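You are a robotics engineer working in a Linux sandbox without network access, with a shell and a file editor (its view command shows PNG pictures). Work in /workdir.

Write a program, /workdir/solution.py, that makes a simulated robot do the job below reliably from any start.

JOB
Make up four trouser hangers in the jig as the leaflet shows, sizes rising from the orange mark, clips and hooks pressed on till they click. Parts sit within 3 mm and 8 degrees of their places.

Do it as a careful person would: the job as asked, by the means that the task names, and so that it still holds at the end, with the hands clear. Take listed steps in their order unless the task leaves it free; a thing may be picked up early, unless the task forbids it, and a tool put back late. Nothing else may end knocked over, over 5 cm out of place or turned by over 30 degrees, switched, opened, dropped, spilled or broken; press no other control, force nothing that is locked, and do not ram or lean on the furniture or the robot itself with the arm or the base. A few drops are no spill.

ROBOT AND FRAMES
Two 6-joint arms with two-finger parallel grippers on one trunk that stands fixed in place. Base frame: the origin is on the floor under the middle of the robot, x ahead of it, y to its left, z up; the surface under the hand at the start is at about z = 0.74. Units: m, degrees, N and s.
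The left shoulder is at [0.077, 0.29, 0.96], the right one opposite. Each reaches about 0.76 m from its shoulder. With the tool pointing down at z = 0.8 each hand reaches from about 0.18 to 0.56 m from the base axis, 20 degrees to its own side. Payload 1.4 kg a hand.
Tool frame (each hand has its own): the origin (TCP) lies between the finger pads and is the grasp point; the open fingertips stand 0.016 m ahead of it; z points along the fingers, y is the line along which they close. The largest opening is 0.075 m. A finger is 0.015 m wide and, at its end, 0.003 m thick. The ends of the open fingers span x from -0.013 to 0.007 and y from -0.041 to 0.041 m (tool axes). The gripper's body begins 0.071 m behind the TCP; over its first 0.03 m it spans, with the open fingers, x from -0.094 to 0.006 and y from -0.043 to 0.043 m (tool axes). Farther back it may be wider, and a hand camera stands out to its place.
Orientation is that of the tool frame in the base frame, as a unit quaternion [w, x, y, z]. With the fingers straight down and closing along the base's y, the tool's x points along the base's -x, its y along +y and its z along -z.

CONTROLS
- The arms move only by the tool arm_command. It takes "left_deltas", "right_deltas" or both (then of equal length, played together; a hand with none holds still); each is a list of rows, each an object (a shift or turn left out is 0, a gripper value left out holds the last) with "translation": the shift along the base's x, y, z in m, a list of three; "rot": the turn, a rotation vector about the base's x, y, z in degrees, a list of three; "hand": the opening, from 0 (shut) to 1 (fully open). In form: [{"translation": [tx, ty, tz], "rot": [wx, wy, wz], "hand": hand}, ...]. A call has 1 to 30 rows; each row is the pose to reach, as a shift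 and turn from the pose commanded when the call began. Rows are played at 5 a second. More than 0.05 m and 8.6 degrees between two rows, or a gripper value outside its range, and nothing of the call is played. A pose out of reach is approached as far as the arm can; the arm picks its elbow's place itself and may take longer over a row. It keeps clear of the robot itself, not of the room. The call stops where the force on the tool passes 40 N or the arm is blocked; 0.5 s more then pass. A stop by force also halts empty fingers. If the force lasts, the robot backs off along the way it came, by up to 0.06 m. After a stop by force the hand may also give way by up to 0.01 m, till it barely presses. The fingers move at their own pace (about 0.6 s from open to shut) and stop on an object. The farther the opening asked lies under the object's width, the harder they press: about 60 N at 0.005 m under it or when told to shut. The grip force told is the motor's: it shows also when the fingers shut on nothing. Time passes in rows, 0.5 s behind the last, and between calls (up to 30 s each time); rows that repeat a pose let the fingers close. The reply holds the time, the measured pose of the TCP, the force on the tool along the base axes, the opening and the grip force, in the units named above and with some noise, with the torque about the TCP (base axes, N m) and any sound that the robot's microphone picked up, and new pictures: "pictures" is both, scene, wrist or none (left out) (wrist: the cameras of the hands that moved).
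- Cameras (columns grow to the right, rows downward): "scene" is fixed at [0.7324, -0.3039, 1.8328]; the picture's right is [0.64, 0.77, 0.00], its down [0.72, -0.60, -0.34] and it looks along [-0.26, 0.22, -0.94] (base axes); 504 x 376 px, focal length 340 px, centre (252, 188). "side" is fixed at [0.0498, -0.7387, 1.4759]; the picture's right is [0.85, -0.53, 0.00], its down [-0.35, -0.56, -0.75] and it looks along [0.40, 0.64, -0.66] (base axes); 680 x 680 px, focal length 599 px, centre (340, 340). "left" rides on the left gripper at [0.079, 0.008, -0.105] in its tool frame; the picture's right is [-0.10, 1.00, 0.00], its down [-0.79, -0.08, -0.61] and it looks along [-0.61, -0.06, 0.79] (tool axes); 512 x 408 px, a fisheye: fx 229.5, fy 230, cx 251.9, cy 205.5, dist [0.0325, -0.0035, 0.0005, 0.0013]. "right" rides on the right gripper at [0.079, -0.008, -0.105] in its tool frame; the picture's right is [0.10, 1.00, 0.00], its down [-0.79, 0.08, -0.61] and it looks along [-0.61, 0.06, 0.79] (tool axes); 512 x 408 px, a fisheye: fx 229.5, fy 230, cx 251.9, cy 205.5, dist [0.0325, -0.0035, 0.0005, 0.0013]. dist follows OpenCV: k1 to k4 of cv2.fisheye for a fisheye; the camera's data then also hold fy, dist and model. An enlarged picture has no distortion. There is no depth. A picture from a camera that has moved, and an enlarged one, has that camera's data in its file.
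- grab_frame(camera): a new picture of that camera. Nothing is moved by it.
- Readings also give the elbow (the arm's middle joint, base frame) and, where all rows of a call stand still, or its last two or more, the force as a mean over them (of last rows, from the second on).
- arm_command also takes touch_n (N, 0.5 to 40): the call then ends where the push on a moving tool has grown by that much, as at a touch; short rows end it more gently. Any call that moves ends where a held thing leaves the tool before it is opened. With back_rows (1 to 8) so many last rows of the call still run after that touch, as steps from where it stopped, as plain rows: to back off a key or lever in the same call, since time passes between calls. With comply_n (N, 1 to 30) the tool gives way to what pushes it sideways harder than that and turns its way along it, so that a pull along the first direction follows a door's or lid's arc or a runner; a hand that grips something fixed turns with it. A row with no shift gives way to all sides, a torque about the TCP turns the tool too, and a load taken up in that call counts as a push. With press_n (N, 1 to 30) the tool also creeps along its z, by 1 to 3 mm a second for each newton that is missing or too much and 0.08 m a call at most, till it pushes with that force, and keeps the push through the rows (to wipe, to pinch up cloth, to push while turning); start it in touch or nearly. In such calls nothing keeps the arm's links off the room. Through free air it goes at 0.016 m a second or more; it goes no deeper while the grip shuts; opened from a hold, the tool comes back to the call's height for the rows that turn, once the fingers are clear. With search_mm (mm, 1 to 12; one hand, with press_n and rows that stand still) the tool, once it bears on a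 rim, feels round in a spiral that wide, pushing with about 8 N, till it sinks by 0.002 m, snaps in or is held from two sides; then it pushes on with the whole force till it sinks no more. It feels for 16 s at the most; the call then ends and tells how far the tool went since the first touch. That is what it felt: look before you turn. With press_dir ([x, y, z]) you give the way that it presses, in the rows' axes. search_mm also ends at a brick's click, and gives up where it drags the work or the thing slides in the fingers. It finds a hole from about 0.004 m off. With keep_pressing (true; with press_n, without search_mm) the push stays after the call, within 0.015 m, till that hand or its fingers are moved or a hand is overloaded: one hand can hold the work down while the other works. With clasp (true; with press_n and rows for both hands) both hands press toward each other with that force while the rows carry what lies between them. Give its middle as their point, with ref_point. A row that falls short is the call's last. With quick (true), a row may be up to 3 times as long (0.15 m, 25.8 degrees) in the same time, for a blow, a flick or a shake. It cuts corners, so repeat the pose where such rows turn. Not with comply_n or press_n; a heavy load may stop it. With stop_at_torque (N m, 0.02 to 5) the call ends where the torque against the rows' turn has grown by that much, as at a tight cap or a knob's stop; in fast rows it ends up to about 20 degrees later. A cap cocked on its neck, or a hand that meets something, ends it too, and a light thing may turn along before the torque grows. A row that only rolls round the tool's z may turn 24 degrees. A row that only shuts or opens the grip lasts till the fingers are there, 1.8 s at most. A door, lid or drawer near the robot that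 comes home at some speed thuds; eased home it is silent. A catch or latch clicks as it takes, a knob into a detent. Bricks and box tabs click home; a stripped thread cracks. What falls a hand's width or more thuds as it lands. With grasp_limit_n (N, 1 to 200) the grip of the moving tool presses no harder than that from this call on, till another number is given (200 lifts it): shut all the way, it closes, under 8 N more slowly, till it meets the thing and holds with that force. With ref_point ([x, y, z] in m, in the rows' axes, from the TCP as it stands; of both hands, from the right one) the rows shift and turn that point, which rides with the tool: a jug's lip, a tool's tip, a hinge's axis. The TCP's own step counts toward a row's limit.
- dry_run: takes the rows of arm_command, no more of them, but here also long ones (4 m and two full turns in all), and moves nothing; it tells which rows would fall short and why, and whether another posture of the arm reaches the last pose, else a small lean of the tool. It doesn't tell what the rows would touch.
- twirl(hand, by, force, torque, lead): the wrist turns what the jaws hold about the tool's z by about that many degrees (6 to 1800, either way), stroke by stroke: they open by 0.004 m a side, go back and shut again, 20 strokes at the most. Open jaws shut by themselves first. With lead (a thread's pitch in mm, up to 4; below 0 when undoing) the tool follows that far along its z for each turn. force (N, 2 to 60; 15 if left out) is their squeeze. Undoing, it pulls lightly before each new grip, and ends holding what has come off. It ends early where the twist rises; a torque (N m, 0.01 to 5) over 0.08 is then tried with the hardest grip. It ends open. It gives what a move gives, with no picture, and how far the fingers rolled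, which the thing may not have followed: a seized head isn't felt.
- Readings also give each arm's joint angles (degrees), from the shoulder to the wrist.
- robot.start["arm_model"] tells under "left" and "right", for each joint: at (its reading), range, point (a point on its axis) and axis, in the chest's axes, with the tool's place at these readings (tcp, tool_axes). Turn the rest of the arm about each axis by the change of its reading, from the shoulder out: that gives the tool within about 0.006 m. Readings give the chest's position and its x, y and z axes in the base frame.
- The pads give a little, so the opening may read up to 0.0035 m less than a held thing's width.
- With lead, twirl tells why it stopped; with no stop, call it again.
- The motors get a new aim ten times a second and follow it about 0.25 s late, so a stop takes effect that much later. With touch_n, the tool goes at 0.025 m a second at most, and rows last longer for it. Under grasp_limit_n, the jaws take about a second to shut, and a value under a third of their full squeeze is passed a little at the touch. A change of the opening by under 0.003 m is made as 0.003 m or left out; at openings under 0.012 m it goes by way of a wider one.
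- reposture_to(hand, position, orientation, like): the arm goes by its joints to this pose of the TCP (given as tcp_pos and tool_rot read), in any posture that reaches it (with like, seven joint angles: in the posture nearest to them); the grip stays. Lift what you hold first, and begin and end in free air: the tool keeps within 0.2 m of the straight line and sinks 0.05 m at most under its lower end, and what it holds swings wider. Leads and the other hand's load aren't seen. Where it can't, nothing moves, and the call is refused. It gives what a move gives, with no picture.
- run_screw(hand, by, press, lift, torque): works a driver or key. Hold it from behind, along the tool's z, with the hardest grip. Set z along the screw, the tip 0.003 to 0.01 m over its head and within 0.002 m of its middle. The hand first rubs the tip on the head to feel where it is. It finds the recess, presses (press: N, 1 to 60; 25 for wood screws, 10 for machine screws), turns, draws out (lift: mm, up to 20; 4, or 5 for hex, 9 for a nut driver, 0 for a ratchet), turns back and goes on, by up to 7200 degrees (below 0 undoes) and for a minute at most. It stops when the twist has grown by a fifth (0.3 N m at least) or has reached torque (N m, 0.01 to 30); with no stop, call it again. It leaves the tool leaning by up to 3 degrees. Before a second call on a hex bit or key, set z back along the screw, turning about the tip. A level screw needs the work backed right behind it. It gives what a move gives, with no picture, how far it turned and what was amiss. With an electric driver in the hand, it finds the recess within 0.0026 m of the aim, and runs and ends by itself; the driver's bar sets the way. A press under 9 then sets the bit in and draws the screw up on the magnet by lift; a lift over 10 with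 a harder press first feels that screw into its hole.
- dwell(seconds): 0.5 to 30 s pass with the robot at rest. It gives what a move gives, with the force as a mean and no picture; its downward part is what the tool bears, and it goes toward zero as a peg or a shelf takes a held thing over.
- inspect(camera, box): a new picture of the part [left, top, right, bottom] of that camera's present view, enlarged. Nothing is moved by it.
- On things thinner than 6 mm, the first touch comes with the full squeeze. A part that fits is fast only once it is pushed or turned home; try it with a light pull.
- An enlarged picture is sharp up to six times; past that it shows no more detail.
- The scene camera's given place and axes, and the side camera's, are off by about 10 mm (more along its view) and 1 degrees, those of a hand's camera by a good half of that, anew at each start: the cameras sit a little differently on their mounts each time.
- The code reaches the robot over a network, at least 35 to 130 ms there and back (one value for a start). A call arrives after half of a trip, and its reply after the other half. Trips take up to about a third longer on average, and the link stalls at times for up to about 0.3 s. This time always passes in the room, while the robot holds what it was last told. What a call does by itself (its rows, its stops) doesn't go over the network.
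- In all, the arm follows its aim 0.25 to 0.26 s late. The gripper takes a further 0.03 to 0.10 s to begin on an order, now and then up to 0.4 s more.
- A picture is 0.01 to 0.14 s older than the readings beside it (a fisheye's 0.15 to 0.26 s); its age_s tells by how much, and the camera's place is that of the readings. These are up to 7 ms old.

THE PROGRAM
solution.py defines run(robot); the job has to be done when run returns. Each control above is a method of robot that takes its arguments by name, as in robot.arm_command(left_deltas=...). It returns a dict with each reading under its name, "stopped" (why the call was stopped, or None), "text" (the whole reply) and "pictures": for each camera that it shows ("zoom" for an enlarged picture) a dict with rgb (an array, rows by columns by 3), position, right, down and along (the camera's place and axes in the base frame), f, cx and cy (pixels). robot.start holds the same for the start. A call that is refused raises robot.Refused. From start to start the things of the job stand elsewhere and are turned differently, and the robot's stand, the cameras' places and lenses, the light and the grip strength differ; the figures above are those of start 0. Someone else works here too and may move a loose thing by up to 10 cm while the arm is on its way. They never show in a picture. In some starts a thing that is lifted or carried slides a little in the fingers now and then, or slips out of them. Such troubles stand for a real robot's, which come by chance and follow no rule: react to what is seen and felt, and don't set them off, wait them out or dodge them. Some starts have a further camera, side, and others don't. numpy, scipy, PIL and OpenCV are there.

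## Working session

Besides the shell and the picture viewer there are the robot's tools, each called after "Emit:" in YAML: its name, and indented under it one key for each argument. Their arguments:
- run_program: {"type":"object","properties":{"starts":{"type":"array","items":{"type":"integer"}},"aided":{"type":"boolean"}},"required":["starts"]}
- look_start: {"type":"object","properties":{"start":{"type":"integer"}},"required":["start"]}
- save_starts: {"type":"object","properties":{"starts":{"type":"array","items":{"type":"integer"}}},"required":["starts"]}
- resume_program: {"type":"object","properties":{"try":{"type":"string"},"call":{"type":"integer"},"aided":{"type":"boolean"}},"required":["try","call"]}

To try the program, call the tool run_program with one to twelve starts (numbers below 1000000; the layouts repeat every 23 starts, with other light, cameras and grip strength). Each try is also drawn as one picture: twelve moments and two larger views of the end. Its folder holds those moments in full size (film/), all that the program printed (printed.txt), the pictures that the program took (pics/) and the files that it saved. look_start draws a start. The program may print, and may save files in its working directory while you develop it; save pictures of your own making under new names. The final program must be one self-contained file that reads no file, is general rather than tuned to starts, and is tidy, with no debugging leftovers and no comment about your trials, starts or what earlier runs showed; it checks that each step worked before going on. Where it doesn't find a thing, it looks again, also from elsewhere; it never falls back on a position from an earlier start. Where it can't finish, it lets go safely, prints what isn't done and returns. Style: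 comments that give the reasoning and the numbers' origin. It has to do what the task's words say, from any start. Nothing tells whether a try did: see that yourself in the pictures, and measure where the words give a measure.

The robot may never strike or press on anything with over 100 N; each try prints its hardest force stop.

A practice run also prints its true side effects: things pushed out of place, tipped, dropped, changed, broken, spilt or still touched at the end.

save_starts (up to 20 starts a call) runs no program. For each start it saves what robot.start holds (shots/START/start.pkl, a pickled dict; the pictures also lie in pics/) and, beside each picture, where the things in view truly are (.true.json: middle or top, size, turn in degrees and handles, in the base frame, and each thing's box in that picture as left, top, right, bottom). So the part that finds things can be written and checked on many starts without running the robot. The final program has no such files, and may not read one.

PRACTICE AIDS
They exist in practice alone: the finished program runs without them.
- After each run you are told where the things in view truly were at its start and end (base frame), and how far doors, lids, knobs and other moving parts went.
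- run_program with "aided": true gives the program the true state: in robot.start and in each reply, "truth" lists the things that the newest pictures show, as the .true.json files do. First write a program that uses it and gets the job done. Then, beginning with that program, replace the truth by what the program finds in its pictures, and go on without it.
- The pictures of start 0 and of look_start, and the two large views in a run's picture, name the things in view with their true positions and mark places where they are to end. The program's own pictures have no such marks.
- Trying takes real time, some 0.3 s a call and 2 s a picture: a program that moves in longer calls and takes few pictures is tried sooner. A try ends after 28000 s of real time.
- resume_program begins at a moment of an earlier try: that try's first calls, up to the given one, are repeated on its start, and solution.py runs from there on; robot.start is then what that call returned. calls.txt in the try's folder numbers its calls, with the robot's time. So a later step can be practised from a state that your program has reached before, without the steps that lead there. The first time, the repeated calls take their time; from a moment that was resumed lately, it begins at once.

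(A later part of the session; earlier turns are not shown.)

```bash
cd /workdir && cat src/main.py src/cell.py
```

```text
# ---------------------------------------------------------------- the job
class Entry:
    """How a kind of part goes into its seat.

    At `mouth` mm above the seat it would strike a rim if it were off, and at `drop` mm the hand stops lowering it.
    `doubt` is how far off the aim may be and `catch` how much the fit forgives: across and along the bar (mm),
    and about the upright (degrees). It may go in turned by `askew` degrees about the jig's axes.
    """

    def __init__(self, mouth, drop, doubt, catch, askew):
        self.mouth, self.drop, self.askew = mouth / 1000, drop / 1000, np.array(askew) * DEG
        self.doubt, self.catch = (np.array(v) * [0.001, 0.001, DEG] for v in (doubt, catch))


BARS.entry = Entry(12, 0, (1.2, 1.5, 1.2), (2, 2, 1), (1, 4, 0))
# The fingers would stand on the bar's bumps, so a clip slides the last 10 mm by itself.
CLIPS.entry = Entry(41, 10, (2.2, 0, 0), (1.8, 9, 9), (5, 2.5, 1.5))
HOOKS.entry = Entry(14, 1.5, (1.3, 1.3, 0), (0.9, 0.9, 90), (2.5, 2.5, 3.5))
for each in MARKERS:
    each.entry = Entry(17, 2.5, (1.3, 1.3, 0), (1, 1, 90), (3, 3, 0))


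class Seat:
    """A place in the jig (mm in its frame), and the part that has been fitted there."""

    def __init__(self, name, kind, jig, place, bar=None):
        self.name, self.kind, self.bar, self.part = name, kind, bar, None
        self.T = jig @ pose(None, np.array(place) / 1000)

    def offset(self, part):
        """How far a part's middle is from its place (m), and by what angle it is turned."""
        T = nearest(self.T @ self.kind.twins, part.T)
        turn = pose_error(part.T, T)[3:] * [1, 1, self.kind not in MARKERS]
        return np.linalg.norm(part.centre() - apply(T, self.kind.centre)), np.linalg.norm(turn)


def seats_of(jig):
    """All seats in the leaflet's order. Within a step the far hanger comes first, as the hands lean toward the robot.

    The orange mark is at the jig's near edge; the sizes are yellow 2Y, green 4Y, blue 6Y and red 8Y.
    """
    slots = {4: 90, 3: 30, 2: -30, 1: -90}
    bars = {n: Seat(f'bar {n}', BARS, jig, (x, 0, 40)) for n, x in slots.items()}
    return [*bars.values(),
            *(Seat(f'{side} clip {n}', CLIPS, jig, (x, y, 17.5), bars[n]) for side, y in (('left', 75), ('right', -75)) for n, x in slots.items()),
            *(Seat(MARKERS[n - 1].name, MARKERS[n - 1], jig, (x, 0, 61), bars[n]) for n, x in slots.items()),
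            *(Seat(f'hook {n}', HOOKS, jig, (x, 0, 64), bars[n]) for n, x in slots.items())]


class Job(Handler):
    def __init__(self, robot):
        super().__init__(robot)
        self.seats = []

    def loose(self):
        return [p for p in self.parts if all(p is not seat.part for seat in self.seats)]

    def route(self, part, seat):
        return Route(self.arms, part.kind, shifted(seat.T, part.kind.entry.drop * UP), self.space(part), self.failed, self.dice)

    def pick_cost(self, part, space):
        return min((g.cost for arm in self.arms for g in best(grasps(arm, part.kind, part.T, space), 4)), default=20)

    def take_up(self, part, seat, must_lay=False):
        """Look at a part and pick it up so that it can go on to its seat."""
        part.troubles += 1
        if not self.examine(part):
            raise Lost(part, 'is not where it was')
        step = self.route(part, seat).first_grasp(part.T, must_lay=must_lay)
        if not step.what:
            raise Trouble(f'no hand can take a {part.kind.name} as it lies')
        say('route', step.what, round(step.cost, 1), desc(step.grasp))  #D
        self.pick(part, step.grasp)
        part.troubles -= 1
        return step.grasp.arm

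    def bring_out(self):
        """Move parts out from behind the jig that could not be reached over the hangers later."""
        for part in self.loose():
            own = [seat for seat in self.seats if seat.kind is part.kind]
            later = Space(self.jig, [Part(seat.kind, seat.T) for seat in self.seats[:self.seats.index(own[-1])]], part)
            cost = self.pick_cost(part, later)
            if cost > 4 and (cost == 20 or self.pick_cost(part, Space(self.jig, [], part)) < cost - 1.5):
                say('=== bring out', part.kind.name, round(cost, 1))  #D
                for _ in range(3):
                    try:
                        arm = self.holder() or self.take_up(part, own[0], must_lay=True)
                        self.put_aside(arm, own[0])
                        break
                    except Trouble as trouble:
                        self.cope(trouble)
                        if part not in self.parts:
                            break

    def put_aside(self, arm, seat):
        step = self.route(arm.load, seat).by_table(arm.held)
        if not step.what:
            raise Trouble('there is no free spot to lay a part on')
        self.lay_down(arm, step)

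    def holder(self):
        return next((arm for arm in self.arms if arm.load), None)

    def cope(self, trouble):
        for _ in range(3):
            say('TROUBLE', trouble, tag=2)  #D
            try:
                return self.recover(trouble)
            except Trouble as more:
                trouble = more

    def fill(self, seat):
        """Take step after step, each from what is seen and felt then, until the seat has its part."""
        say('===', seat.name)  #D
        self.failed.clear()
        for _ in range(25):
            try:
                self.advance(seat)
            except Trouble as trouble:
                self.cope(trouble)
            if seat.part:
                return
        raise Trouble(f'the {seat.name} could not be fitted')

    def advance(self, seat):
        dump(self, seat)  #D
        arm = self.holder()
        if not arm:
            if not any(p.kind is seat.kind for p in self.loose()):
                self.search()
            choice = [p for p in self.loose() if p.kind is seat.kind]
            if not choice:
                raise Trouble(f'no {seat.kind.name} is to be found')
            self.take_up(min(choice, key=lambda p: self.pick_cost(p, self.space(p)) + 2 * p.troubles), seat)
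        elif arm.load.kind is not seat.kind:
            self.put_aside(arm, next(s for s in self.seats if s.kind is arm.load.kind))
        else:
            step = self.route(arm.load, seat).next_step(arm.held)
            say('step', step.what, round(step.cost, 1), step.what and desc(step.grasp))  #D
            if step.what == 'fit':
                self.fit(arm, seat, step.grasp)
            elif step.what == 'pass':
                self.hand_over(arm, step)
            elif step.what == 'lay':
                self.lay_down(arm, step)
            else:
                raise Trouble('a held part can neither be fitted nor laid down')

    def aim(self, arm, seat, place):
        """The tool pose that puts the held part in its seat, turned as `place` is, from pictures taken just above."""
        part = self.carried(arm)
        view = self.sight_jig(arm)
        # What the calibration leaves over, in this posture, is made up for by moving the goal.
        here = arm.camera() @ inv(view.T) if view else np.eye(4)
        self.check_grip(arm, 1, 0.7 if part.kind is BARS else 1.5)
        mouth = apply(seat.T, part.kind.entry.mouth * UP)
        if seat.bar:
            # The marker hides the neck from a hook, but sits on it within 0.4 mm.
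            under = next(s for s in self.seats if s.bar is seat.bar and s.kind in MARKERS) if part.kind is HOOKS else seat.bar
            target = Part(under.kind, here @ under.T)
            target.doubt((0.6, 0.9, 0.4), (0.1, 0.5, 0.15))
            reach = 0.035 if under.kind is BARS else 0.015
            view = arm.look(mouth + [[0, -reach, -0.015], [0, reach, -0.015], [0, 0, 0.005]], 0.012)
            view.screens += self.screens(arm, under.part)
            refit(view, target)
            here = nearest([target.T, target.flipped()], under.T) @ inv(under.T)
        T = pose(place[:3, :3], seat.T[:3, 3] + apply(here, mouth) - mouth) @ arm.held.grip
        if np.linalg.norm(pose_error(T, arm.tool())[3:]) > 3.5 * DEG:
            raise Trouble(f'a {part.kind.name} has turned in the fingers')
        return T

    def thread(self, arm, T):
        """Lower the held part toward the tool pose T. Where it stands on a rim, lift it and try the likeliest spot left."""
        entry, goal = arm.load.kind.entry, T @ inv(arm.held.grip)
        spots = np.vstack([np.zeros(3), self.dice.normal(size=(400, 3)) * 1.3])
        chances = np.exp(-0.5 * (spots ** 2) @ (entry.doubt > 0))
        spots *= entry.doubt

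        def off():
            return pose_error(self.carried(arm).T, goal)

        for attempt in range(6):
            x, y, yaw = spots[np.argmax(chances)]
            aimed = nudged(goal, np.array([x, y, 0, 0, 0, yaw])) @ arm.held.grip
            above = shifted(aimed, (entry.mouth + 0.004) * UP)
            arm.line(above)
            arm.settle(above, entry.catch[0] / 2, 5)
            arm.line(shifted(aimed, entry.mouth * UP))
            tried = off()[[0, 1, 5]]
            arm.line(shifted(aimed, (entry.mouth - 0.008) * UP))
            say('hop', np.array([x * 1000, y * 1000, yaw / DEG]), tried * [1000, 1000, 57], round(1000 * (off()[2] - entry.mouth), 1), arm.get('wrist_force'))  #D
            # On a rim the arm's give lets the reading sink by 2 mm, with some 5 N.
            if off()[2] > entry.mouth - 0.0045 and arm.load.kind in MARKERS and attempt % 2:
                arm.line(shifted(aimed, (entry.mouth - 0.001) * UP))
                arm.feel()
                say('felt', off() * U, arm.get('wrist_force'))  #D
            if off()[2] < entry.mouth - 0.0045:
                arm.line(shifted(aimed, entry.drop * UP))
                say('down', off() * U, arm.get('wrist_force'))  #D
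                if off()[2] < entry.drop + 0.004:
                    return
            arm.line(above)
            chances *= 1 - 0.9 * np.exp(-0.5 * (((spots - tried) / entry.catch) ** 2).sum(1))
        raise Trouble(f'a {arm.load.kind.name} does not go in')

    def fit(self, arm, seat, grasp):
        part, entry, clicks = arm.load, seat.kind.entry, self.link.clicks
        self.travel(arm, arm.joints_for(shifted(grasp.T, (entry.mouth - entry.drop + 0.012) * UP)))
        self.thread(arm, self.aim(arm, seat, grasp.T @ inv(grasp.grip)))
        if part.kind is HOOKS and self.link.clicks == clicks:
            arm.press(apply(inv(arm.held.grip), (0, 0, 0.018)))
        self.let_go(arm, grasp.opening)
        part.T = nearest(seat.T @ part.kind.twins, part.T)
        part.doubt((1.2, 1.5, 1.5), (0.7, 1, 0.5) if part.kind is BARS else (2, 2, 4))
        seen = self.watch(arm, part)
        distance, angle = seat.offset(part)
        say('seated', seen, round(distance * 1000, 1), round(angle / DEG, 1), self.link.clicks - clicks)  #D
        if self.link.clicks == clicks:
            if not seen:
                raise Lost(part, 'is not in its seat')
            if distance > 0.0045 or angle > 7 * DEG:
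                raise Trouble(f'the {seat.name} is not well seated')
            if part.kind is CLIPS:
                self.press_clip(arm, seat)
            if part.kind in (CLIPS, HOOKS) and self.link.clicks == clicks:
                raise Trouble(f'the {seat.name} has not clicked')
        seat.part, part.T = part, seat.T

    def press_clip(self, arm, seat):
        """Push a clip home with the shut fingertips, which wedge between its two tabs."""
        tip, others = np.array([0.001, 0, 0.016]), Space(self.jig, [s.part for s in self.seats if s.part])
        tools = np.concatenate([pose(rz(yaw * DEG) @ DOWN, apply(seat.T, (0, 0, 0.053))) @ LEANS for yaw in range(-60, 61, 15)]) @ pose(None, -tip)
        costs = awkwardness(arm, tools, 0) + 0.5 * np.abs(tools[:, 0, 1]) + 0.3 * np.linalg.norm(tools - arm.tool(), axis=(1, 2))
        T = next((tools[k] for k in np.argsort(costs) if np.isfinite(costs[k]) and others.room(tools[k], 0) > 0), None)
        if T is None:
            raise Trouble('there is no room to press a clip')
        touching = next(up for up in np.arange(0.015, -0.02, -0.0005)
                        if CLIPS.tree.query(hand_points(inv(seat.T) @ shifted(T, up * UP), 0))[0].min() < 0.0012)
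        self.travel(arm, arm.joints_for(shifted(T, (touching + 0.018) * UP)), 0)
        arm.settle(shifted(T, (touching + 0.006) * UP), 0.001)
        arm.line(shifted(T, (touching - 0.001) * UP))
        say('poke', round(touching * 1000, 1), desc(Grasp(arm, CLIPS.holds[0], T, 0, 0, 0)), arm.get('wrist_force'))  #D
        arm.press(tip)
        arm.line(shifted(T, (touching + 0.025) * UP))

    def make_up(self):
        self.get_ready()
        self.seats = seats_of(self.jig)
        self.bring_out()
        for seat in self.seats:
            self.fill(seat)

    def leave(self):
        """Lay down what is still held and draw both hands back."""
        for arm in self.arms:
            try:
                if arm.load:
                    self.put_aside(arm, next(s for s in self.seats if s.kind is arm.load.kind))
                self.stand_by(arm)
            except Trouble as trouble:
                print(f'The {arm.side} hand is not clear: {trouble}.')


def run(robot):
    job = Job(robot)
    try:
        job.make_up()
        print('Four hangers are made up.')
    except Trouble as trouble:
        missing = ', '.join(seat.name for seat in job.seats if not seat.part) or 'all of the job'
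        print(f'Stopped, as {trouble}. Not done: {missing}.')
    job.leave()
    final_look(job)  #D

# ---------------------------------------------------------------- moving about and looking
class Cell:
    """The two arms, the fixture and the parts as far as they are known."""

    def __init__(self, robot):
        self.link = Link(robot)
        self.arms = [Arm(self.link, side) for side in ('left', 'right')]
        self.parts, self.jig, self.dice = [], None, np.random.default_rng(0)

    def other(self, arm):
        return self.arms[arm is self.arms[0]]

    def space(self, but=None):
        return Space(self.jig, [p for p in self.parts if all(p is not arm.load for arm in self.arms)], but)

    def screens(self, arm, but=None):
        """What may hide things from an arm's camera, besides its own hand."""
        other = self.other(arm)
        return [Thing(JIG, self.jig), *other.hand_things(other.tool()), *(p for p in self.parts if p is not but)]

    def outline(self, arm, q):
        """Points on an arm's hand and its load in the posture q."""
        T = arm.true_pose(q)
        points = hand_points(T, arm.get('finger_gap'))[::4]
        return np.vstack([points, apply(T @ inv(arm.held.grip), arm.load.kind.coarse[::3])]) if arm.load else points

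    def ways(self, arm, start, goal):
        """Paths to try: the tool goes straight, then in ever higher arches, then by random detours."""
        share = np.linspace(0, 1, int(np.abs(goal - start).max() / (5 * DEG)) + 8)[:, None]
        plain = start + share * (goal - start)
< truncated lines 306-315 >
..., 50, 200) * DEG:
            yield np.clip(plain + np.sin(share * math.pi * [1, 2]) @ (self.dice.normal(size=(2, 6)) * [[size], [size / 3]]), LOW, HIGH)

    def travel(self, arm, goal, opening=None, ask=True):
        """Take an arm to the posture `goal` on a path that touches nothing. With `ask` the other arm may make way."""
        other, space, start = self.other(arm), self.space(), arm.reading()[0]
        balls, hand = link_centres(other.side, other.reading()[0]), cKDTree(self.outline(other, other.reading()[0]))

        def room(q):
            points, own = self.outline(arm, q), link_centres(arm.side, q)
            return np.array([min(space.gaps(points).min(), space.gaps(own[8:], 0.08).min() - 0.04),
                             min(hand.query(points, distance_upper_bound=0.06)[0].min(), cdist(balls, points).min() - 0.05,
                                 cdist(own, hand.data).min() - 0.05, cdist(balls, own).min() - 0.09), berth(arm.side, q)])

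        ends = [(np.minimum(room(q), 1) - 0.002, fk(arm.side, q)[:3, 3]) for q in (start, goal)]

        def clear(q):
            # 18 mm from things, 40 mm from the other arm and 8 mm from the berth, but less near an end that is closer.
            at = fk(arm.side, q)[:3, 3]
            return (room(q) > np.min([[0.018, 0.04, 0.008]] + [gap + 0.15 * np.linalg.norm(at - end) for gap, end in ends], 0)).all()

        may_ask = ask and not other.load
        ways = [] if may_ask and ends[1][0][1] < 0.05 else self.ways(arm, start, goal)
        for path in itertools.islice(ways, 5 if may_ask else None):
            if all(clear(q) for q in itertools.chain(path[3::4], path, (path[1:] + path[:-1]) / 2)):
                arm.follow(path[1:], opening=opening)
                if np.abs(arm.reading()[0] - goal).max() > 5 * DEG:
                    raise Trouble(f'the {arm.side} arm fell short')
                return
        if not may_ask:
            say('nopath', arm.side, start / DEG, goal / DEG, [gap * 1000 for gap, _ in ends])  #D
            raise Trouble('there is no free path')
        self.stand_by(other, 20 if abs(other.reading()[0][0] - parked(other.side, 20)[0]) > 4 * DEG else 70)
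        self.travel(arm, goal, opening, ask=False)

    def stand_by(self, arm, heading=20):
        goal = parked(arm.side, heading)
        if np.abs(arm.reading()[0] - goal).max() > 4 * DEG:
            self.travel(arm, goal, ask=False)

    def viewpoints(self, arm, target, near, far):
        """Reachable tool poses with the target in the hand camera's view, above the fingers, and the rays' slants."""
        angles = self.dice.uniform([-180, -55, -40], [180, 20, 40], (1500, 3))
        tools = np.tile(np.eye(4), (len(angles), 1, 1))
        tools[:, :3, :3] = Rotation.from_euler('ZYX', angles, degrees=True).as_matrix() @ DOWN
        rays = tools[:, :3, :3] @ ry(-14 * DEG) @ Z
        tools[:, :3, 3] = target - tools[:, :3, :3] @ arm.mount()[:3, 3] - rays * self.dice.uniform(near, far, (len(rays), 1))
        good = (arm.ease(tools) > 6) & (tools[:, 2, 3] > BOARD_TOP + 0.06) & (tools[:, 0, 3] > 0.2)
        return tools[good], np.arccos(-rays[good, 2])

    def measure_mount(self, arm):
        """Where the hand camera sits, from the fingers that it sees at three openings."""
        cov = arm.errors_cov[:6, :6]
        for opening in (0.07, 0.008, 0.03):
            arm.grip(opening, rows=3)
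            view = arm.look(apply(arm.tool(), [(0, s * (opening / 2 + 0.008), 0.016) for s in (-1, 1)] + [(0, 0, -0.03)]), 0.012)
            view.T, view.cov, view.screens = arm.mount(), cov + spread(0.3, 0.05), []
            fingers = Shape([np.array(p) + [0, s * opening * 500, 0] for s in (-1, 1) for p in finger_pieces(s)[:2]])
            quality = Fit(view).observe(view, Thing(fingers, np.eye(4)), most=500)
            arm.errors[:6], cov = pose_error(view.T, arm.nominal_mount), view.cov
            say('mount', arm.side, round(quality, 2), arm.errors[:6] * U)  #D
        arm.errors_cov[:6, :6] = cov

    def sight_jig(self, arm, first=False):
        """Learn the arm's errors from the jig as its camera sees it now."""
        fixture, H = Thing(JIG, self.jig), arm.slope(arm.camera, arm.errors)
        doubt = H @ arm.errors_cov @ H.T + spread(1.2, 0.3)
        view = arm.look(apply(self.jig, box((-0.115, 0.115), (-0.13, 0.13), (0, 0.052))), 0.05 if first else 0.015, 2 * doubt)
        view.screens += self.screens(arm)[1:]
        if first:
            # Centimetres may be missing as yet: the orange strip gives a better beginning.
            view.T = self.jig @ inv(spot_jig(view)[0]) @ view.T
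            fixture.cov = spread((6, 6, 10), (3, 3, 2))
            Fit(fixture).observe(view, fixture, need=0.2, most=500)
            view.T, view.cov, fixture.T = self.jig @ inv(fixture.T) @ view.T, spread(4, 1), self.jig
        quality = Fit(view).observe(view, fixture, most=600)
        off = pose_error(view.T, arm.camera())
        say('jig', arm.side, round(quality, 2), off * U, round(off @ np.linalg.solve(doubt + view.cov, off))); shot(view, [fixture], 'jig')  #D
        if quality < 0.38 or off @ np.linalg.solve(doubt + view.cov, off) > 40:
            return None
        arm.learn(arm.camera, view.T, view.cov + spread(0.45, 0.1))
        return view

    def calibrate(self, arm):
        """Look at the jig from postures that tell most about the arm's errors."""
        def worth(T):
            q = arm.posture(T)
            H = arm.slope(lambda errors: arm.true_pose(q, errors) @ arm.mount(errors), arm.errors)
            return np.linalg.slogdet(H @ arm.errors_cov @ H.T + spread(0.5, 0.12))[1]

        floors, space = [], self.space()
        for _ in range(12):
            tools, slants = self.viewpoints(arm, self.jig[:3, 3], 0.25 if floors else 0.33, 0.38)
            tools = tools[slants < 47 * DEG] if floors else tools[np.argsort(slants)[:20]]
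            tools = list(itertools.islice((T for T in tools if T[2, 3] > BOARD_TOP + 0.11 and roomy(space, T)), 15))
            self.travel(arm, arm.posture(max(tools, key=worth) if floors else tools[0]))
            view = self.sight_jig(arm, first=not floors)
            floors += [self.floor_colour(view)] if view else []
            if len(floors) == 6:
                balance = self.floor / np.median(floors, 0)
                arm.balance = balance / balance[1]
                return self.stand_by(arm)
        raise Trouble('a hand camera does not find the jig')

    def anchor(self, arm):
        """The scene camera's places are off by a centimetre or more: move the map to where this arm finds it."""
        off = np.r_[arm.errors[16:18], 0]
        self.jig, self.scene = shifted(self.jig, -off), shifted(self.scene, -off)
        for part in self.parts:
            part.T = shifted(part.T, -off)
        arm.errors[16:18] = 0

    def get_ready(self):
        for arm in self.arms:
            self.measure_mount(arm)
        self.survey()
        self.calibrate(self.arms[0])
        self.anchor(self.arms[0])
        self.calibrate(self.arms[1])
        self.take_stock()

    def floor_colour(self, view):
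        grid = np.linspace(-0.07, 0.07, 9)
        colours = view.sample(view.rgb, view.project(apply(self.jig, box(grid, grid, (0.004,))))) + 1
        return np.median(colours / colours[:, 1:2], 0)

    def scene_pictures(self):
        """The scene camera's whole view and enlarged tiles of the table, each about 0.36 m wide."""
        whole = self.link.call('grab_frame', camera='scene')['pictures']['scene']
        view = View(whole, camera_pose(whole))
        centre = (spot_jig(view)[0] if self.jig is None else self.jig)[:3, 3]
        pixels = view.project(centre + box(np.arange(-0.27, 0.24, 0.01), np.arange(-0.51, 0.52, 0.01), (0,)))
        pixels = pixels[view.inside(pixels, 0)]
        size = (0.36 * view.f / np.linalg.norm(view.T[:3, 3] - centre) * np.array([1, 0.75])).astype(int)
        first = pixels.min(0).astype(int)
        corners = np.minimum(first + np.unique(((pixels - first) // size).astype(int), axis=0) * size, view.size - size)
        return [whole] + [self.link.call('inspect', camera='scene', box=[*c.tolist(), *(c + size).tolist()])['pictures']['zoom']
                          for c in corners]

    def survey(self):
        """Find the fixture and the parts with the scene camera, the arms being out of the way."""
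        for arm in self.arms:
            arm.follow([parked(arm.side, 70)])
        pictures = self.scene_pictures()

        def top_view(jig, half, pixel):
            return from_above([View(p, self.scene) for p in pictures], jig @ pose(None, (-0.02, 0, 0)), half, pixel)

        self.scene = camera_pose(pictures[0])
        rough = spot_jig(View(pictures[0], self.scene))[0]
        ray = 0.015 * np.r_[rough[:3, 3] - self.scene[:3, 3], 0, 0, 0]
        fixture = Thing(JIG, rough, spread((3, 4, 1), 1.3) + np.outer(ray, ray))
        top = top_view(rough, (0.22, 0.47), 0.001)
        for cov in (fixture.cov, spread(1, 0.2)):
            fixture.cov = cov
            quality = Fit(fixture).observe(top, fixture, need=0.2, most=700)
            say('fixture', round(quality, 2), pose_error(fixture.T, rough) * U)  #D
        # The fixture is level: whatever tilt it shows is the camera's.
        self.jig = levelled(pose(fixture.T[:3, :3], rough[:3, 3]), BOARD_TOP)
        self.scene = self.jig @ inv(fixture.T) @ self.scene
        top = top_view(self.jig, (0.26, 0.52), 0.0008)
        top.balance = table_balance(top, self.jig)
        self.floor = self.floor_colour(top) * top.balance
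        found = find_parts(top, self.jig, KINDS, top.covered)
        self.parts = [p for kind in KINDS for p in [p for p in found if p.kind is kind][:kind.count]]
        say('survey', ' '.join(p.kind.name[:2] + '%d' % (100 * p.score) for p in self.parts)); shot(top, self.parts + [Thing(JIG, self.jig)], 'survey')  #D

    def look_down(self, target, radius):
        """A hand camera's picture of a round patch, from as straight above as an arm gets, and that arm."""
        space, options = self.space(), []
        for arm in self.arms:
            near = max(0.19, 2.2 * radius)
            tools, slants = self.viewpoints(arm, target, near, near + 0.1)
            costs = (4 * slants ** 2 + 0.25 * np.abs(arm.posture(tools) - arm.reading()[0]).max(1)
                     + 4 * np.linalg.norm(tools[:, :3, 3] - target, axis=1))
            options += [(costs[k], arm, tools[k]) for k in itertools.islice((k for k in np.argsort(costs) if roomy(space, tools[k])), 1)]
        if not options:
            raise Trouble('no hand camera gets a view of a place')
        _, arm, T = min(options, key=lambda o: o[0])
        other = self.other(arm)
        sight = np.linspace(target, apply(T, arm.mount()[:3, 3]), 8)
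        if cdist(sight, np.vstack([self.outline(other, other.reading()[0]), link_centres(other.side, other.reading()[0])])).min() < radius + 0.03:
            self.stand_by(other)
        self.travel(arm, arm.posture(T), 0.06)
        return arm.look(target + np.array(lathe([(radius, 0)], 8)), 0.005), arm

    def finds_in(self, view, centre, radius, kinds, most):
        """Loose parts that a hand camera's picture may show round a point."""
        top = from_above([view], pose(None, (*centre[:2], BOARD_TOP)), (radius + 0.01,) * 2, 0.0008)
        coarse = top.ground[::4, ::4]
        behind_hand = view.hidden(coarse.reshape(-1, 3)).reshape(coarse.shape[:2]).astype(np.uint8)
        top.balance, top.screens = view.balance, view.screens
        allowed = top.covered & (cv2.resize(cv2.dilate(behind_hand, None), top.covered.shape[::-1]) == 0)
        return find_parts(top, self.jig, kinds, allowed, most)

    def is_known(self, part, but=None):
        return any(p.kind is part.kind and p is not but and np.linalg.norm(p.centre() - part.centre()) < 0.012
                   and overlap(part, p) > 0.5 for p in self.parts)

    def examine(self, part):
        """Look at a loose part from close by and settle how it lies. Tells whether it is there."""
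        kind, centre = part.kind, part.centre()
        radius = np.linalg.norm(kind.coarse - kind.centre, axis=1).max() + 0.025
        view, arm = self.look_down(centre, radius)
        tries = [Part(kind, part.T)] + [p for p in self.finds_in(view, centre, radius, [kind], 4) if np.linalg.norm(p.centre() - centre) < 0.03]
        if kind is CLIPS:
            tries += [Part(kind, p.flipped()) for p in tries]
        if kind in MARKERS:
            tries = [Part(kind, p.T if p.T[:3, 2] @ part.T[:3, 2] > 0 else p.flipped()) for p in tries]
        view.screens += self.screens(arm, part)
        for each in tries:
            each.doubt((2, 2, 1.5), (2, 2, 1) if kind is BARS else 4)
            fit = Fit(each)
            each.score = (fit.observe(view, each, each.likeness(view.balance), need=0.2) + fit.support) / 2 * (not self.is_known(each, part))
        winner = max(tries, key=lambda p: p.score + 0.03 * (p is tries[0]))
        say('examine', kind.name, np.round([100 * p.score for p in tries]), (winner.centre() - centre) * 1000, 'at', apply(inv(self.jig), winner.centre()) * 1000, winner.T[2, :3]); shot(view, [winner], 'exam')  #D
        part.adopt(winner, view)
        return part.score > 0.38

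    def lacking(self):
        return [kind for kind in KINDS if sum(p.kind is kind for p in self.parts) < kind.count]

    def search(self, near=None):
        """Go over the table with the hand cameras until no part is missing, beginning at a point or along the edges."""
        spots = apply(self.jig, box((-0.19, 0.15, -0.02), np.linspace(-0.425, 0.425, 6), (0,)))
        if near is not None:
            spots = sorted([np.r_[near[:2], BOARD_TOP], *spots], key=lambda spot: np.linalg.norm(spot - near))
        for spot in spots:
            if not self.lacking():
                return
            radius = 0.17 if BARS in self.lacking() else 0.135
            for part in self.finds_in(self.look_down(spot, radius)[0], spot, radius, self.lacking(), 10):
                if part.score > 0.38 and part.kind in self.lacking() and not self.is_known(part):
                    say('candidate', part.kind.name, round(part.score, 2))  #D
                    if self.examine(part):
                        self.parts.append(part)

    def take_stock(self):
        """Have a close look at what the scene camera left in doubt, and search for what it did not show."""
        for part in [p for p in self.parts if p.score < 0.5]:
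            if not self.examine(part):
                self.parts.remove(part)
        self.search()


def roomy(space, T):
    return space.gaps(hand_points(T, 0.06)[::4], 0.04).min() > 0.03 and (HAND_CORNERS @ T[0]).min() > 0.21


def parked(side, heading):
    """A posture with the hand drawn in above the table, swung outward by `heading` degrees."""
    return np.array([heading if side == 'left' else -heading, 15, 85, 75, 0, 0]) * DEG
```

```bash
cd /workdir && cat src/plan.py src/route.py
```

```text
# ---------------------------------------------------------------- room for the hands
def hand_skin():
    """Points on a shut hand, the side each moves to as it opens, and the room each needs."""
    groups = []
    for s, finger in zip((-1, 1), FINGERS):
        tip = np.vstack([finger.pieces[0], np.array(box((-3.5, 5.5), (0, s * 2.5), (16,))) / 1000])
        groups += [(skin([piece], mm / 1000), s) for piece, mm in zip([tip, *finger.pieces[1:]], (3, 6, 10, 11))]
    body = [box((-94, 6), (-43, 43), (-90, -71)), box((-94, -70), (-22, 22), (-110, -90)),
            lathe([(29, -90), (29, -195)], 12, (-44, 0)), box((-16, 76), (-8, 8), (-129, -120)),
            [(x, y, z) for y in (-19, 19) for x, z in ((70, -123), (84, -138), (101, -125), (88, -109))]]
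    groups.append((skin([np.array(p) / 1000 for p in body], 0.011), 0))
    points = np.vstack([p for p, _ in groups])
    sides = np.concatenate([np.full(len(p), s) for p, s in groups])
    # The fingertips are placed to a millimetre; the hand's tilt adds to that farther back.
    return points, sides[:, None] * [0, 0.5, 0], 0.0006 + 0.045 * np.linalg.norm(points - [0.002, 0, 0.016], axis=1)


HAND, HAND_SIDES, HAND_ROOM = hand_skin()
TIPS = HAND[:, 2] > 0.012
HAND_CORNERS = np.array([(*p, 1000) for p in box((-94, 6), (-43, 43), (-80, -190)) + [(101, 0, -125)]]) / 1000
JIG_SKIN = np.vstack([skin([p], 0.0025) for p in JIG.pieces if p[:, 2].max() > 0.005]
                     + [skin([np.array(p) / 1000], 0.0025) for s in (-1, 1) for p in (
                         box((s * 169 - 20, s * 170 - 20), (-430, 430), (-10, 0)), box((-190, 150), (s * 429, s * 430), (-10, 0)))])


def hand_points(T, opening):
    return apply(T, HAND + opening * HAND_SIDES)


def link_centres(side, q):
    """Centres of 50 mm balls that cover the arm from the shoulder to the wrist motors."""
    points, axes, _ = chain(side, q)
    forearm = points[2] + rz(q[0]) @ ry(q[1] + q[2]) @ [-0.06, 0, 0.04]
    return np.vstack([np.linspace(points[1], points[2], 6)[1:], np.linspace(forearm, points[3], 6),
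                      points[4], points[4] - 0.045 * axes[4]])


def from_plate(points):
    """Distances from the plate that the arms stand on."""
    x, y, z = points.T
    return np.linalg.norm(np.maximum([x - 0.15, np.abs(y) - 0.48, np.abs(z - 0.83) - 0.04], 0), axis=0)


def berth(side, q):
    """How much nearer the robot would let the hand come to its plate, feet, mast and upper arm, as dry_run tells."""
    joints, _, T = chain(side, q)
    points = hand_points(T, 0.035)
    x, y, z = points.T
    return min(from_plate(points).min() - 0.016, np.hypot(np.hypot(x - 0.06, np.abs(y) - 0.3), np.maximum(z - 0.96, 0)).min() - 0.074,
               np.hypot(np.maximum(x, 0), y).min() - 0.078, cdist(np.linspace(joints[1], joints[2], 6), points[::3]).min() - 0.062)


class Space:
    """Everything that a hand must keep off: the ground, the furniture, the fixture and some parts."""

    def __init__(self, jig, parts, but=None):
        # What lies on the table is in front of the leaflet's foot.
        self.jig, self.foot = jig, max(0.2, apply(inv(jig), but.centre())[0] + 0.045 if but else 0)
        parts = [part for part in parts if part is not but]
        self.tree = cKDTree(np.vstack([apply(jig, JIG_SKIN)] + [apply(p.T, p.kind.skin) for p in parts]), balanced_tree=False)

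    def gaps(self, points, most=0.025):
        local = apply(inv(self.jig), points)
        z = points[:, 2]
        # The leaflet leans back behind the board, and odds and ends lie to its left.
        leaflet = (z - TABLE_TOP - 2.2 * (local[:, 0] - np.where(np.abs(local[:, 1] + 0.04) < 0.29, self.foot, 0.26))) / 2.4
        clutter = np.maximum(0.53 - local[:, 1], z - TABLE_TOP - 0.06)
        return np.minimum.reduce([self.tree.query(points, distance_upper_bound=most)[0],
                                  z - ground(self.jig, points), leaflet, clutter, from_plate(points) - 0.002])

    def room(self, T, opening):
        return (self.gaps(hand_points(T, opening), 0.016) - HAND_ROOM).min()


def arms_apart(a, qa, b, qb):
    """The room between one arm's links and the other's links and hand, and the other way round."""
    balls = [link_centres(arm.side, q) for arm, q in ((a, qa), (b, qb))]
    hands = [hand_points(fk(arm.side, q), 0.05)[::6] for arm, q in ((a, qa), (b, qb))]
    return min(cdist(*balls).min() - 0.1, cdist(balls[0], hands[1]).min() - 0.055, cdist(balls[1], hands[0]).min() - 0.055)


# ---------------------------------------------------------------- grasps
class Hold:
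    """A place to grip a part (mm): between two faces along `axis`, or, if round, anywhere across it.

    At need it may be taken as far off as `span`. With `fitting` it serves to put the part in its place.
    """

    def __init__(self, centre, span, axis, width, cost, fitting=False, round_=False, squares_up=False):
        self.centre, self.span = np.array(centre) / 1000, np.array(span) / 1000
        self.axis, self.width = unit(axis), width / 1000
        self.cost, self.fitting, self.round, self.squares_up = cost, fitting, round_, squares_up


BARS.holds = [Hold((0, 0, 32), (0, 0, 4), Z, 12, 0, fitting=True, round_=True)] + \
    [Hold((0, y, 12), (0, 6, 3), X, 7, 0.5, fitting=True) for y in (-26, 26)] + \
    [Hold((0, y, 9), (0, 9, 0), Z, 18, 0.5) for y in (-45, -28, 28, 45)]
CLIPS.holds = [Hold((0, 0, 45), (6, 0, 5), Y, 22, 0, fitting=True, squares_up=True)] + \
    [Hold((0, 0, z), span, axis, width, 0.2, squares_up=True)
     for z in (10, 24) for span, axis, width in (((6, 0, 7), Y, 22), ((0, 7, 7), X, 17))] + \
    [Hold((0, 0, 28), (5, 6, 0), Z, 56, 2.5, squares_up=True)]
for each in MARKERS:
    each.holds = [Hold((0, 0, 9), (0, 0, 4), Z, 22, 0, fitting=True, round_=True),
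                  Hold((0, 0, 8), (7, 7, 0), Z, 16, 1, squares_up=True)]
HOOKS.holds = [Hold((0, 0, 25.5), (0, 0, 1), Z, 15, 0, fitting=True, round_=True)] + \
    [Hold((0, 0, LOOP_Z), (0, 0, 0), rx(a * DEG) @ Y, 44, 0.5) for a in (-10, 5, 20, 35, 50)] + \
    [Hold((0, *(a + b) / 2), (0, 0, 0), (0, *(b - a)), 4, 2, round_=True) for a, b in zip(WIRE[::2], WIRE[1::2])]


class Grasp:
    """The tool at T, opened so far, about to take a hold; `grip` is the tool's pose in the part's frame then."""

    def __init__(self, arm, hold, T, grip, opening, cost):
        self.arm, self.hold, self.T, self.grip, self.opening, self.cost = arm, hold, T, grip, opening, cost


def closings(hold, T):
    """Directions to close along, each with the turn that the fingers give the part, and a cost."""
    axis = T[:3, :3] @ hold.axis
    level = unit(np.cross(axis, UP)) if abs(axis[2]) < 0.97 else unit(np.cross(axis, X))
    if hold.round:
        return [(rot(axis * a * DEG) @ level, np.eye(3), 0) for a in range(0, 360, 15)]
    turns = [(np.zeros(3), 0)]
    if hold.squares_up:
        turns += [(s * 16 * DEG * about, 1) for s in (-1, 1) for about in (level, np.cross(axis, level))]
    return [(s * rot(turn) @ axis, rot(turn), cost) for turn, cost in turns for s in (-1, 1)]


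def bite(point):
    """How far inside the outline of a finger pad a point of the tool's frame lies."""
    x, z = point[0], point[2]
    return min(0.007 - x, 0.0155 - z, (0.0212 - x - z) / 1.41, (x + 0.0055 + 0.83 * (0.0145 - z)) / 1.3)


def strain(ease):
    """A cost for postures near a limit."""
    return 1.5 * np.maximum(0, 1 - ease / 14) ** 2


def awkwardness(arm, tools, least=3):
    """The cost of working with the tool at these poses: least with level fingers and a slight lean."""
    ease = arm.ease(tools, shifted(tools, 0.04 * UP))
    lean = np.arctan2(-tools[..., 2, 0], -tools[..., 2, 2]) / DEG
    from_body = (tools[..., 0, :] @ HAND_CORNERS.T).min(-1) - 0.15
    cost = 5 * tools[..., 2, 1] ** 2 + ((lean - 15) / 50) ** 2 + strain(ease) + ramp(from_body, 0.04, 0)
    return np.where((ease > least) & (np.abs(tools[..., 2, 1]) < 0.55) & (np.abs(lean - 20) < 65 - 3 * least), cost, np.inf)


def own_room(kind, grip, opening):
    """The room between the hand and the part that it is round."""
    return (kind.tree.query(hand_points(grip, opening), distance_upper_bound=0.012)[0] - np.minimum(HAND_ROOM, 0.003)).min()


def checked(arm, kind, T, space, hold, centre, tool, squared, cost):
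    """The grasp near `tool` for which there is room, lifted clear of the ground if need be; else None."""
    lift = max((ground(space.jig, tips) + 0.0013 - tips[:, 2]).max()
               for tips in (hand_points(tool, hold.width + extra)[TIPS] for extra in (0, 0.009)))
    for more in (0, 0.002, 0.004):
        at = shifted(tool, (max(lift, 0) + more) * UP)
        depth = bite(apply(inv(at), centre))
        if depth < 0.001:
            break
        if own_room(kind, inv(squared) @ at, hold.width + 0.005) < 0:
            continue
        room = space.room(at, hold.width + 0.009)
        if room < -0.004:
            break
        if room > 0 and space.room(at, hold.width) > 0:
            if not all(berth(arm.side, arm.posture(shifted(at, up * UP))) > 0 for up in (0, 0.03)):
                break
            for extra, dearer in ((0.018, 0), (0.013, 0.3), (0.009, 0.8)):
                opening = hold.width + extra
                if own_room(kind, inv(T) @ at, opening) > 0 and (extra < 0.01 or space.room(at, opening + 0.003) > 0):
                    return Grasp(arm, hold, at, inv(squared) @ at, opening, cost + dearer + 0.5 * max(0, 4.5 - depth * 1000))
    return None


LEANS = np.array([pose(ry(-a * DEG)) for a in range(-30, 72, 5)])


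def grasps(arm, kind, T, space, fitting=False, onward=None, each=2, dice=None):
    """Ways for an arm to hold a part that is at T, roughly the best first, `each` to a closing direction.

    `onward` tells what grips (the tool's poses in the part's frame) would cost afterwards.
    With `dice` the holds are varied at random, to find a way at the end of the reach or in a tight corner.
    """
    def vary(by):
        return np.asarray(by) * (dice.uniform(-1, 1, 3) if dice else 0.0)

    options = []
    for hold in kind.holds:
        for y, turn, cost in closings(hold, T) if hold.fitting or not fitting else ():
            askew = rot(vary([8 * DEG] * 3))
            y, centre = askew @ y, apply(T, hold.centre + vary(hold.span))
            if abs(y[2]) < 0.55:
                down = unit(y[2] * y - UP)
                tools = (pose(np.c_[np.cross(y, down), y, down] @ rot(vary([0, 2.5 * DEG, 0])), centre) @ LEANS
                         @ pose(None, -np.abs(vary([0.003, 0, 0.004])) - [0.0005, 0, 0.0085]))
                squared, taken = T if hold.round else turned(T, askew @ turn, centre), []
                costs = hold.cost + cost + awkwardness(arm, tools, 1 if dice else 3) + (3 if dice else 0)
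                if onward and np.isfinite(costs).any():
                    costs += onward(inv(squared) @ tools)
                options += [(costs[k], k, taken, (hold, centre, tools[k], squared)) for k in np.nonzero(np.isfinite(costs))[0]]
    for cost, k, taken, option in sorted(options, key=lambda o: o[0]):
        if onward or (len(taken) < each and all(abs(k - other) > 2 for other in taken)):
            grasp = checked(arm, kind, T, space, *option, cost)
            if grasp:
                taken.append(k)
                yield grasp


def last_resorts(arms, kind, T, space):
    dice = np.random.default_rng(0)
    for _ in range(150):
        for arm in arms:
            yield from grasps(arm, kind, T, space, dice=dice)


def best(found, count):
    return sorted(itertools.islice(found, count), key=lambda f: f.cost)


for each in KINDS:
    each.tree = cKDTree(each.skin)
    each.twins = np.array([pose(rz(a * DEG)) for a in range(0, 360, 360 if each is HOOKS else 10 if each in MARKERS else 180)])


def setting(kind, held, places, space, slack=0.0):
    """The best way to lower a held part into one of these poses without changing the grip; else None.

    With `slack` less room will do, and at need the part may go in as far askew as its seat allows.
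    """
    arm, width = held.arm, held.hold.width
    tries = [(places, 0, 25)]
    if slack:
        shares = np.unique(np.array(box(*[np.linspace(-1, 1, 5)] * 3)) * (kind.entry.askew > 0), axis=0)
        tries.append((np.array([nudged(T, np.r_[0, 0, 0, share * kind.entry.askew]) for share in shares for T in places]),
                      np.repeat((shares ** 2).sum(1), len(places)), 200))
    for poses, dearer, most in tries:
        tools = poses @ held.grip
        costs = awkwardness(arm, tools, 0 if slack else 3) + dearer
        for k in np.argsort(costs)[:most]:
            if (np.isfinite(costs[k]) and space.room(tools[k], width + 0.009) > -slack
                    and berth(arm.side, arm.posture(tools[k])) > -slack
                    and all(space.room(shifted(tools[k], up * UP), width) > -slack for up in (0.008, 0.016, 0.025))):
                return Grasp(arm, held.hold, tools[k], held.grip, width + 0.009, costs[k])
    return None


def passes(kind, held, wanted, slack=0.0):
    """Of the wanted grasps, those that a second hand can take while the first one holds the part."""
    width = held.hold.width
    tree = cKDTree(np.vstack([hand_points(backed(held.grip, back), width + extra)
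                              for back, extra in ((0, 0), (0, 0.01), (0.02, 0.01))]), balanced_tree=False)
    need = 0.003 + 2.5 * HAND_ROOM - slack
    for grasp in wanted:
        opening = grasp.hold.width + 0.014
        for grip in kind.twins @ grasp.grip:
            if all((tree.query(hand_points(backed(grip, back), gap)[::step], distance_upper_bound=0.03)[0] > need[::step]).all()
                   and (not back or own_room(kind, backed(grip, back), gap) > 0)
                   for back, gap, step in ((0, opening, 12), (0, grasp.hold.width, 1), (0, opening, 1),
                                           (0.012, opening, 2), (0.025, opening, 2))):
                yield Grasp(grasp.arm, grasp.hold, None, grip, opening, grasp.cost)


TURNS = np.array([pose(R) for R in Rotation.random(1500, random_state=0).as_matrix()])


def station(kind, giver, taker, space):
    """Where to hand a part over, and at what cost: low, and beside the jig, in case it should fall."""
    spots = np.array([(x, y, z) for x in (-0.11, 0) for y in (-0.22, 0, 0.22) for z in (0.1, 0.16, 0.24)])
    places = np.concatenate([shifted(TURNS @ pose(None, -kind.centre), spot) for spot in apply(space.jig, spots)])
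    costs = np.repeat(5 * spots[:, 2] + 1.0 * (spots[:, 1] == 0), len(TURNS))
    for grasp in (giver, taker):
        ease = grasp.arm.ease(places @ grasp.grip, places @ backed(grasp.grip, 0.045))
        places, costs = places[ease > 5], (costs + strain(ease / 1.5))[ease > 5]
    for k in np.argsort(costs)[:60]:
        tools = [places[k] @ grasp.grip for grasp in (giver, taker)]
        points = np.vstack([apply(places[k], kind.coarse)] + [hand_points(backed(T, back), 0.05)[::8] for T in tools for back in (0, 0.045)])
        if space.gaps(points).min() > 0.022 and arms_apart(giver.arm, giver.arm.posture(tools[0]), taker.arm, taker.arm.posture(tools[1])) > 0.01 \
                and all(berth(g.arm.side, g.arm.posture(backed(T, back))) > 0.008 for g, T in zip((giver, taker), tools) for back in (0, 0.045)):
            return places[k], costs[k]
    return None, np.inf

# ---------------------------------------------------------------- from where a part lies to where it belongs
class Step:
    """What to do next with a held part, and the cost of all that remains."""

    def __init__(self, cost=np.inf, what=None, grasp=None, place=None):
        self.cost, self.what, self.grasp, self.place = cost, what, grasp, place

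    def __lt__(self, other):
        return self.cost < other.cost


def grips_in_air(arm, kind):
    """Grasps from all sides, for a hand that only holds a part while the other takes it anew."""
    for hold in kind.holds:
        for y, _, cost in closings(hold, np.eye(4))[::6 if hold.round else 1]:
            for lean in range(0, 360, 30) if hold.cost < 2.2 and not cost else ():
                z = rot(y * lean * DEG) @ unit(np.cross(y, X if abs(y[0]) < 0.9 else Y))
                grip = pose(np.c_[np.cross(y, z), y, z], hold.centre) @ pose(None, (-0.0005, 0, -0.0085))
                if own_room(kind, grip, hold.width + 0.005) > 0:
                    yield Grasp(arm, hold, None, grip, None, hold.cost)


class Route:
    """Plans the grasps that take a part to `goal`: directly, from hand to hand, or by laying it down."""

    def __init__(self, arms, kind, goal, space, failed, dice):
        self.arms, self.kind, self.space, self.places = arms, kind, space, goal @ kind.twins
        self.failed, self.dice = failed, dice
        self.finals = {arm: best(grasps(arm, kind, goal, space, fitting=True, each=4), 30) for arm in arms}

    def ranked(self, found):
        """Grasps by their cost, with a surcharge on those that are like one that has failed."""
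        def cost(g):
            alike = (f.arm is g.arm and f.hold is g.hold and np.linalg.norm(f.grip - g.grip) < 0.6 for f in self.failed)
            return g.cost + 2 * sum(alike)
        return sorted((Grasp(g.arm, g.hold, g.T, g.grip, g.opening, cost(g)) for g in found), key=lambda g: g.cost)

    def directly(self, held, slack=0.0):
        end = held.hold.fitting and setting(self.kind, held, self.places, self.space, slack)
        return Step(end.cost, 'fit', end) if end else Step()

    def by_hand(self, held, again=False, slack=0.0, limit=np.inf):
        other, = (arm for arm in self.arms if arm is not held.arm)
        if self.kind in MARKERS or not self.finals[held.arm if again else other]:
            return Step()
        wanted = sorted(grips_in_air(other, self.kind), key=lambda g: g.cost + abs(g.grip[:3, 2] @ held.grip[:3, 2] + 0.4)) \
            if again else self.ranked(self.finals[other])
        steps = [Step()]
        for taker in itertools.islice(passes(self.kind, held, wanted, slack), 25 if again else 6):
            if 2.5 + taker.cost > min(limit, min(steps).cost) or len(steps) > 3:
                break
            rest = self.by_hand(taker).cost if again else 0
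            if rest < np.inf:
                place, cost = station(self.kind, held, taker, self.space)
                steps += [Step(2 + taker.cost + cost + rest, 'pass', taker, place)] * (place is not None)
        return min(steps)

    def resting_places(self):
        """Poses in which the part could be let go on a free spot of the board, and their costs."""
        jig, kind = self.space.jig, self.kind
        spots = apply(jig, [(x, y, 0) for x in np.arange(-0.16, 0.13, 0.02) for y in np.arange(-0.38, 0.39, 0.02)
                            if x < -0.145 or abs(y) > 0.16])
        spots = spots[spots[:, 0] > 0.27]
        free = self.space.tree.query(spots + 0.03 * UP)[0]
        reach = sum(np.maximum(np.linalg.norm((spots - BASE[arm.side])[:, :2], axis=1) - 0.46, 0) for arm in self.arms)
        spot_costs = 8 * reach + 100 * np.maximum(0.06 - free, 0)
        keep = np.argsort(spot_costs)[:40]
        places, costs = [], []
        for R, cost in kind.releases:
            for yaw in range(0, 360, 20):
                T = pose(rz(yaw * DEG) @ R) @ pose(None, -kind.centre)
                lift = 0.0005 - apply(T, kind.shape.corners)[:, 2].min()
                places += [shifted(T, spot + lift * UP) for spot in spots[keep]]
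                costs += list(spot_costs[keep] + cost)
        return np.array(places), np.array(costs)

    def layings(self, held):
        """Ways to lay a held part down on a free spot, the easiest first."""
        places, costs = self.resting_places()
        costs = costs + awkwardness(held.arm, places @ held.grip) + self.dice.random(len(costs))
        arm, opening, space = held.arm, held.hold.width + 0.012, self.space
        order = [k for k in np.argsort(costs)[:600] if np.isfinite(costs[k])]
        # Where the hand itself would touch the board first, the part has to fall the last few millimetres.
        for fall, k in itertools.product((0.001, 0.004, 0.009, 0.016), order):
            tool, points = shifted(places[k] @ held.grip, fall * UP), apply(places[k], self.kind.coarse)
            if (hand_points(tool, opening)[:, 2] - HAND_ROOM > BOARD_TOP).all() and space.tree.query(points)[0].min() > 0.007 \
                    and np.allclose(ground(space.jig, points), BOARD_TOP) and space.room(tool, opening) > 0 \
                    and berth(arm.side, arm.posture(tool)) > 0.005:
                yield Step(8 + costs[k] + 200 * fall, 'lay', Grasp(arm, held.hold, tool, held.grip, opening, 0), places[k])

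    def by_table(self, held):
        """Lay the part down so that, if possible, the next grasp leads to the goal."""
        steps = [Step()]
        for step in itertools.islice(self.layings(held), 8):
            onward = self.first_grasp(come_to_rest(self.kind, step.place, self.space.jig), may_lay=False).cost
            steps.append(Step(step.cost + min(onward, 20), 'lay', step.grasp, step.place))
            if onward < 1.5 * len(steps):
                break
        return min(steps)

    def next_step(self, held):
        """The part is in the hand, a little off what was planned: allow for that."""
        step = self.directly(held, 0.0015)
        for again in (False, True):
            step = step if step.what else self.by_hand(held, again, 0.002)
        return step if step.what else self.by_table(held)

    def first_grasp(self, T, may_lay=True, must_lay=False):
        """How to take up the part from the pose T."""
        kind, space, steps = self.kind, self.space, [Step()]
        for arm in self.arms if not must_lay else ():
            found = grasps(arm, kind, T, space, fitting=True, onward=lambda grips: awkwardness(arm, self.places[:, None] @ grips).min(0))
            for grasp in self.ranked(best(found, 40)):
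                if grasp.cost < min(steps).cost:
                    steps.append(Step(grasp.cost + self.directly(grasp).cost, 'fit', grasp))
        if min(steps).cost < 3.5:
            return min(steps)
        picks = self.ranked(g for arm in self.arms for g in best(grasps(arm, kind, T, space, each=4 if kind in MARKERS else 2), 25))
        picks = picks or self.ranked(best(last_resorts(self.arms, kind, T, space), 10))
        for again in (False, True) if not must_lay else ():
            for grasp in picks[:8] if again else picks:
                left = min(steps).cost - grasp.cost
                if left > (7 if again else 3):
                    steps.append(Step(grasp.cost + self.by_hand(grasp, again, limit=left).cost, 'pass', grasp))
        if may_lay and min(steps).cost == np.inf:
            steps += [Step(grasp.cost + next(self.layings(grasp), Step()).cost, 'lay', grasp) for grasp in picks[:12]]
        return min(steps)


def come_to_rest(kind, T, jig):
    """Where a part will be after it is let go at T, just above the board."""
    part = Part(kind, T)
    if kind in MARKERS and T[2, 2] > 0.7:
        part.T = turned(T, rot(unit(np.cross(T[:3, 2], UP)) * math.acos(min(T[2, 2], 1))), part.centre())
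    part.let_rest(jig)
    return part.T


for each in BARS, CLIPS, HOOKS:
    each.releases = [(rot(np.cross(R[:, 2], UP) * tilt * DEG) @ R, cost + abs(tilt) / 10) for tilt in (0, -15, 15)
                     for R, cost in [(ON_FACE, 0), (ON_BACK, 0)] + [(ON_SIDE, 1), (ON_SIDE.T, 1)] * (each is CLIPS)]
# A marker that is let go within 54 degrees of upright (11 mm radius, middle 8 mm up) rocks on to its end.
for each in MARKERS:
    each.releases = [(ry(tilt * DEG) @ rz(spin * DEG), cost) for tilt, cost in ((0, 0), (15, 0.3), (30, 0.8), (90, 4))
                     for spin in range(0, 360 if tilt else 1, 30)]
```

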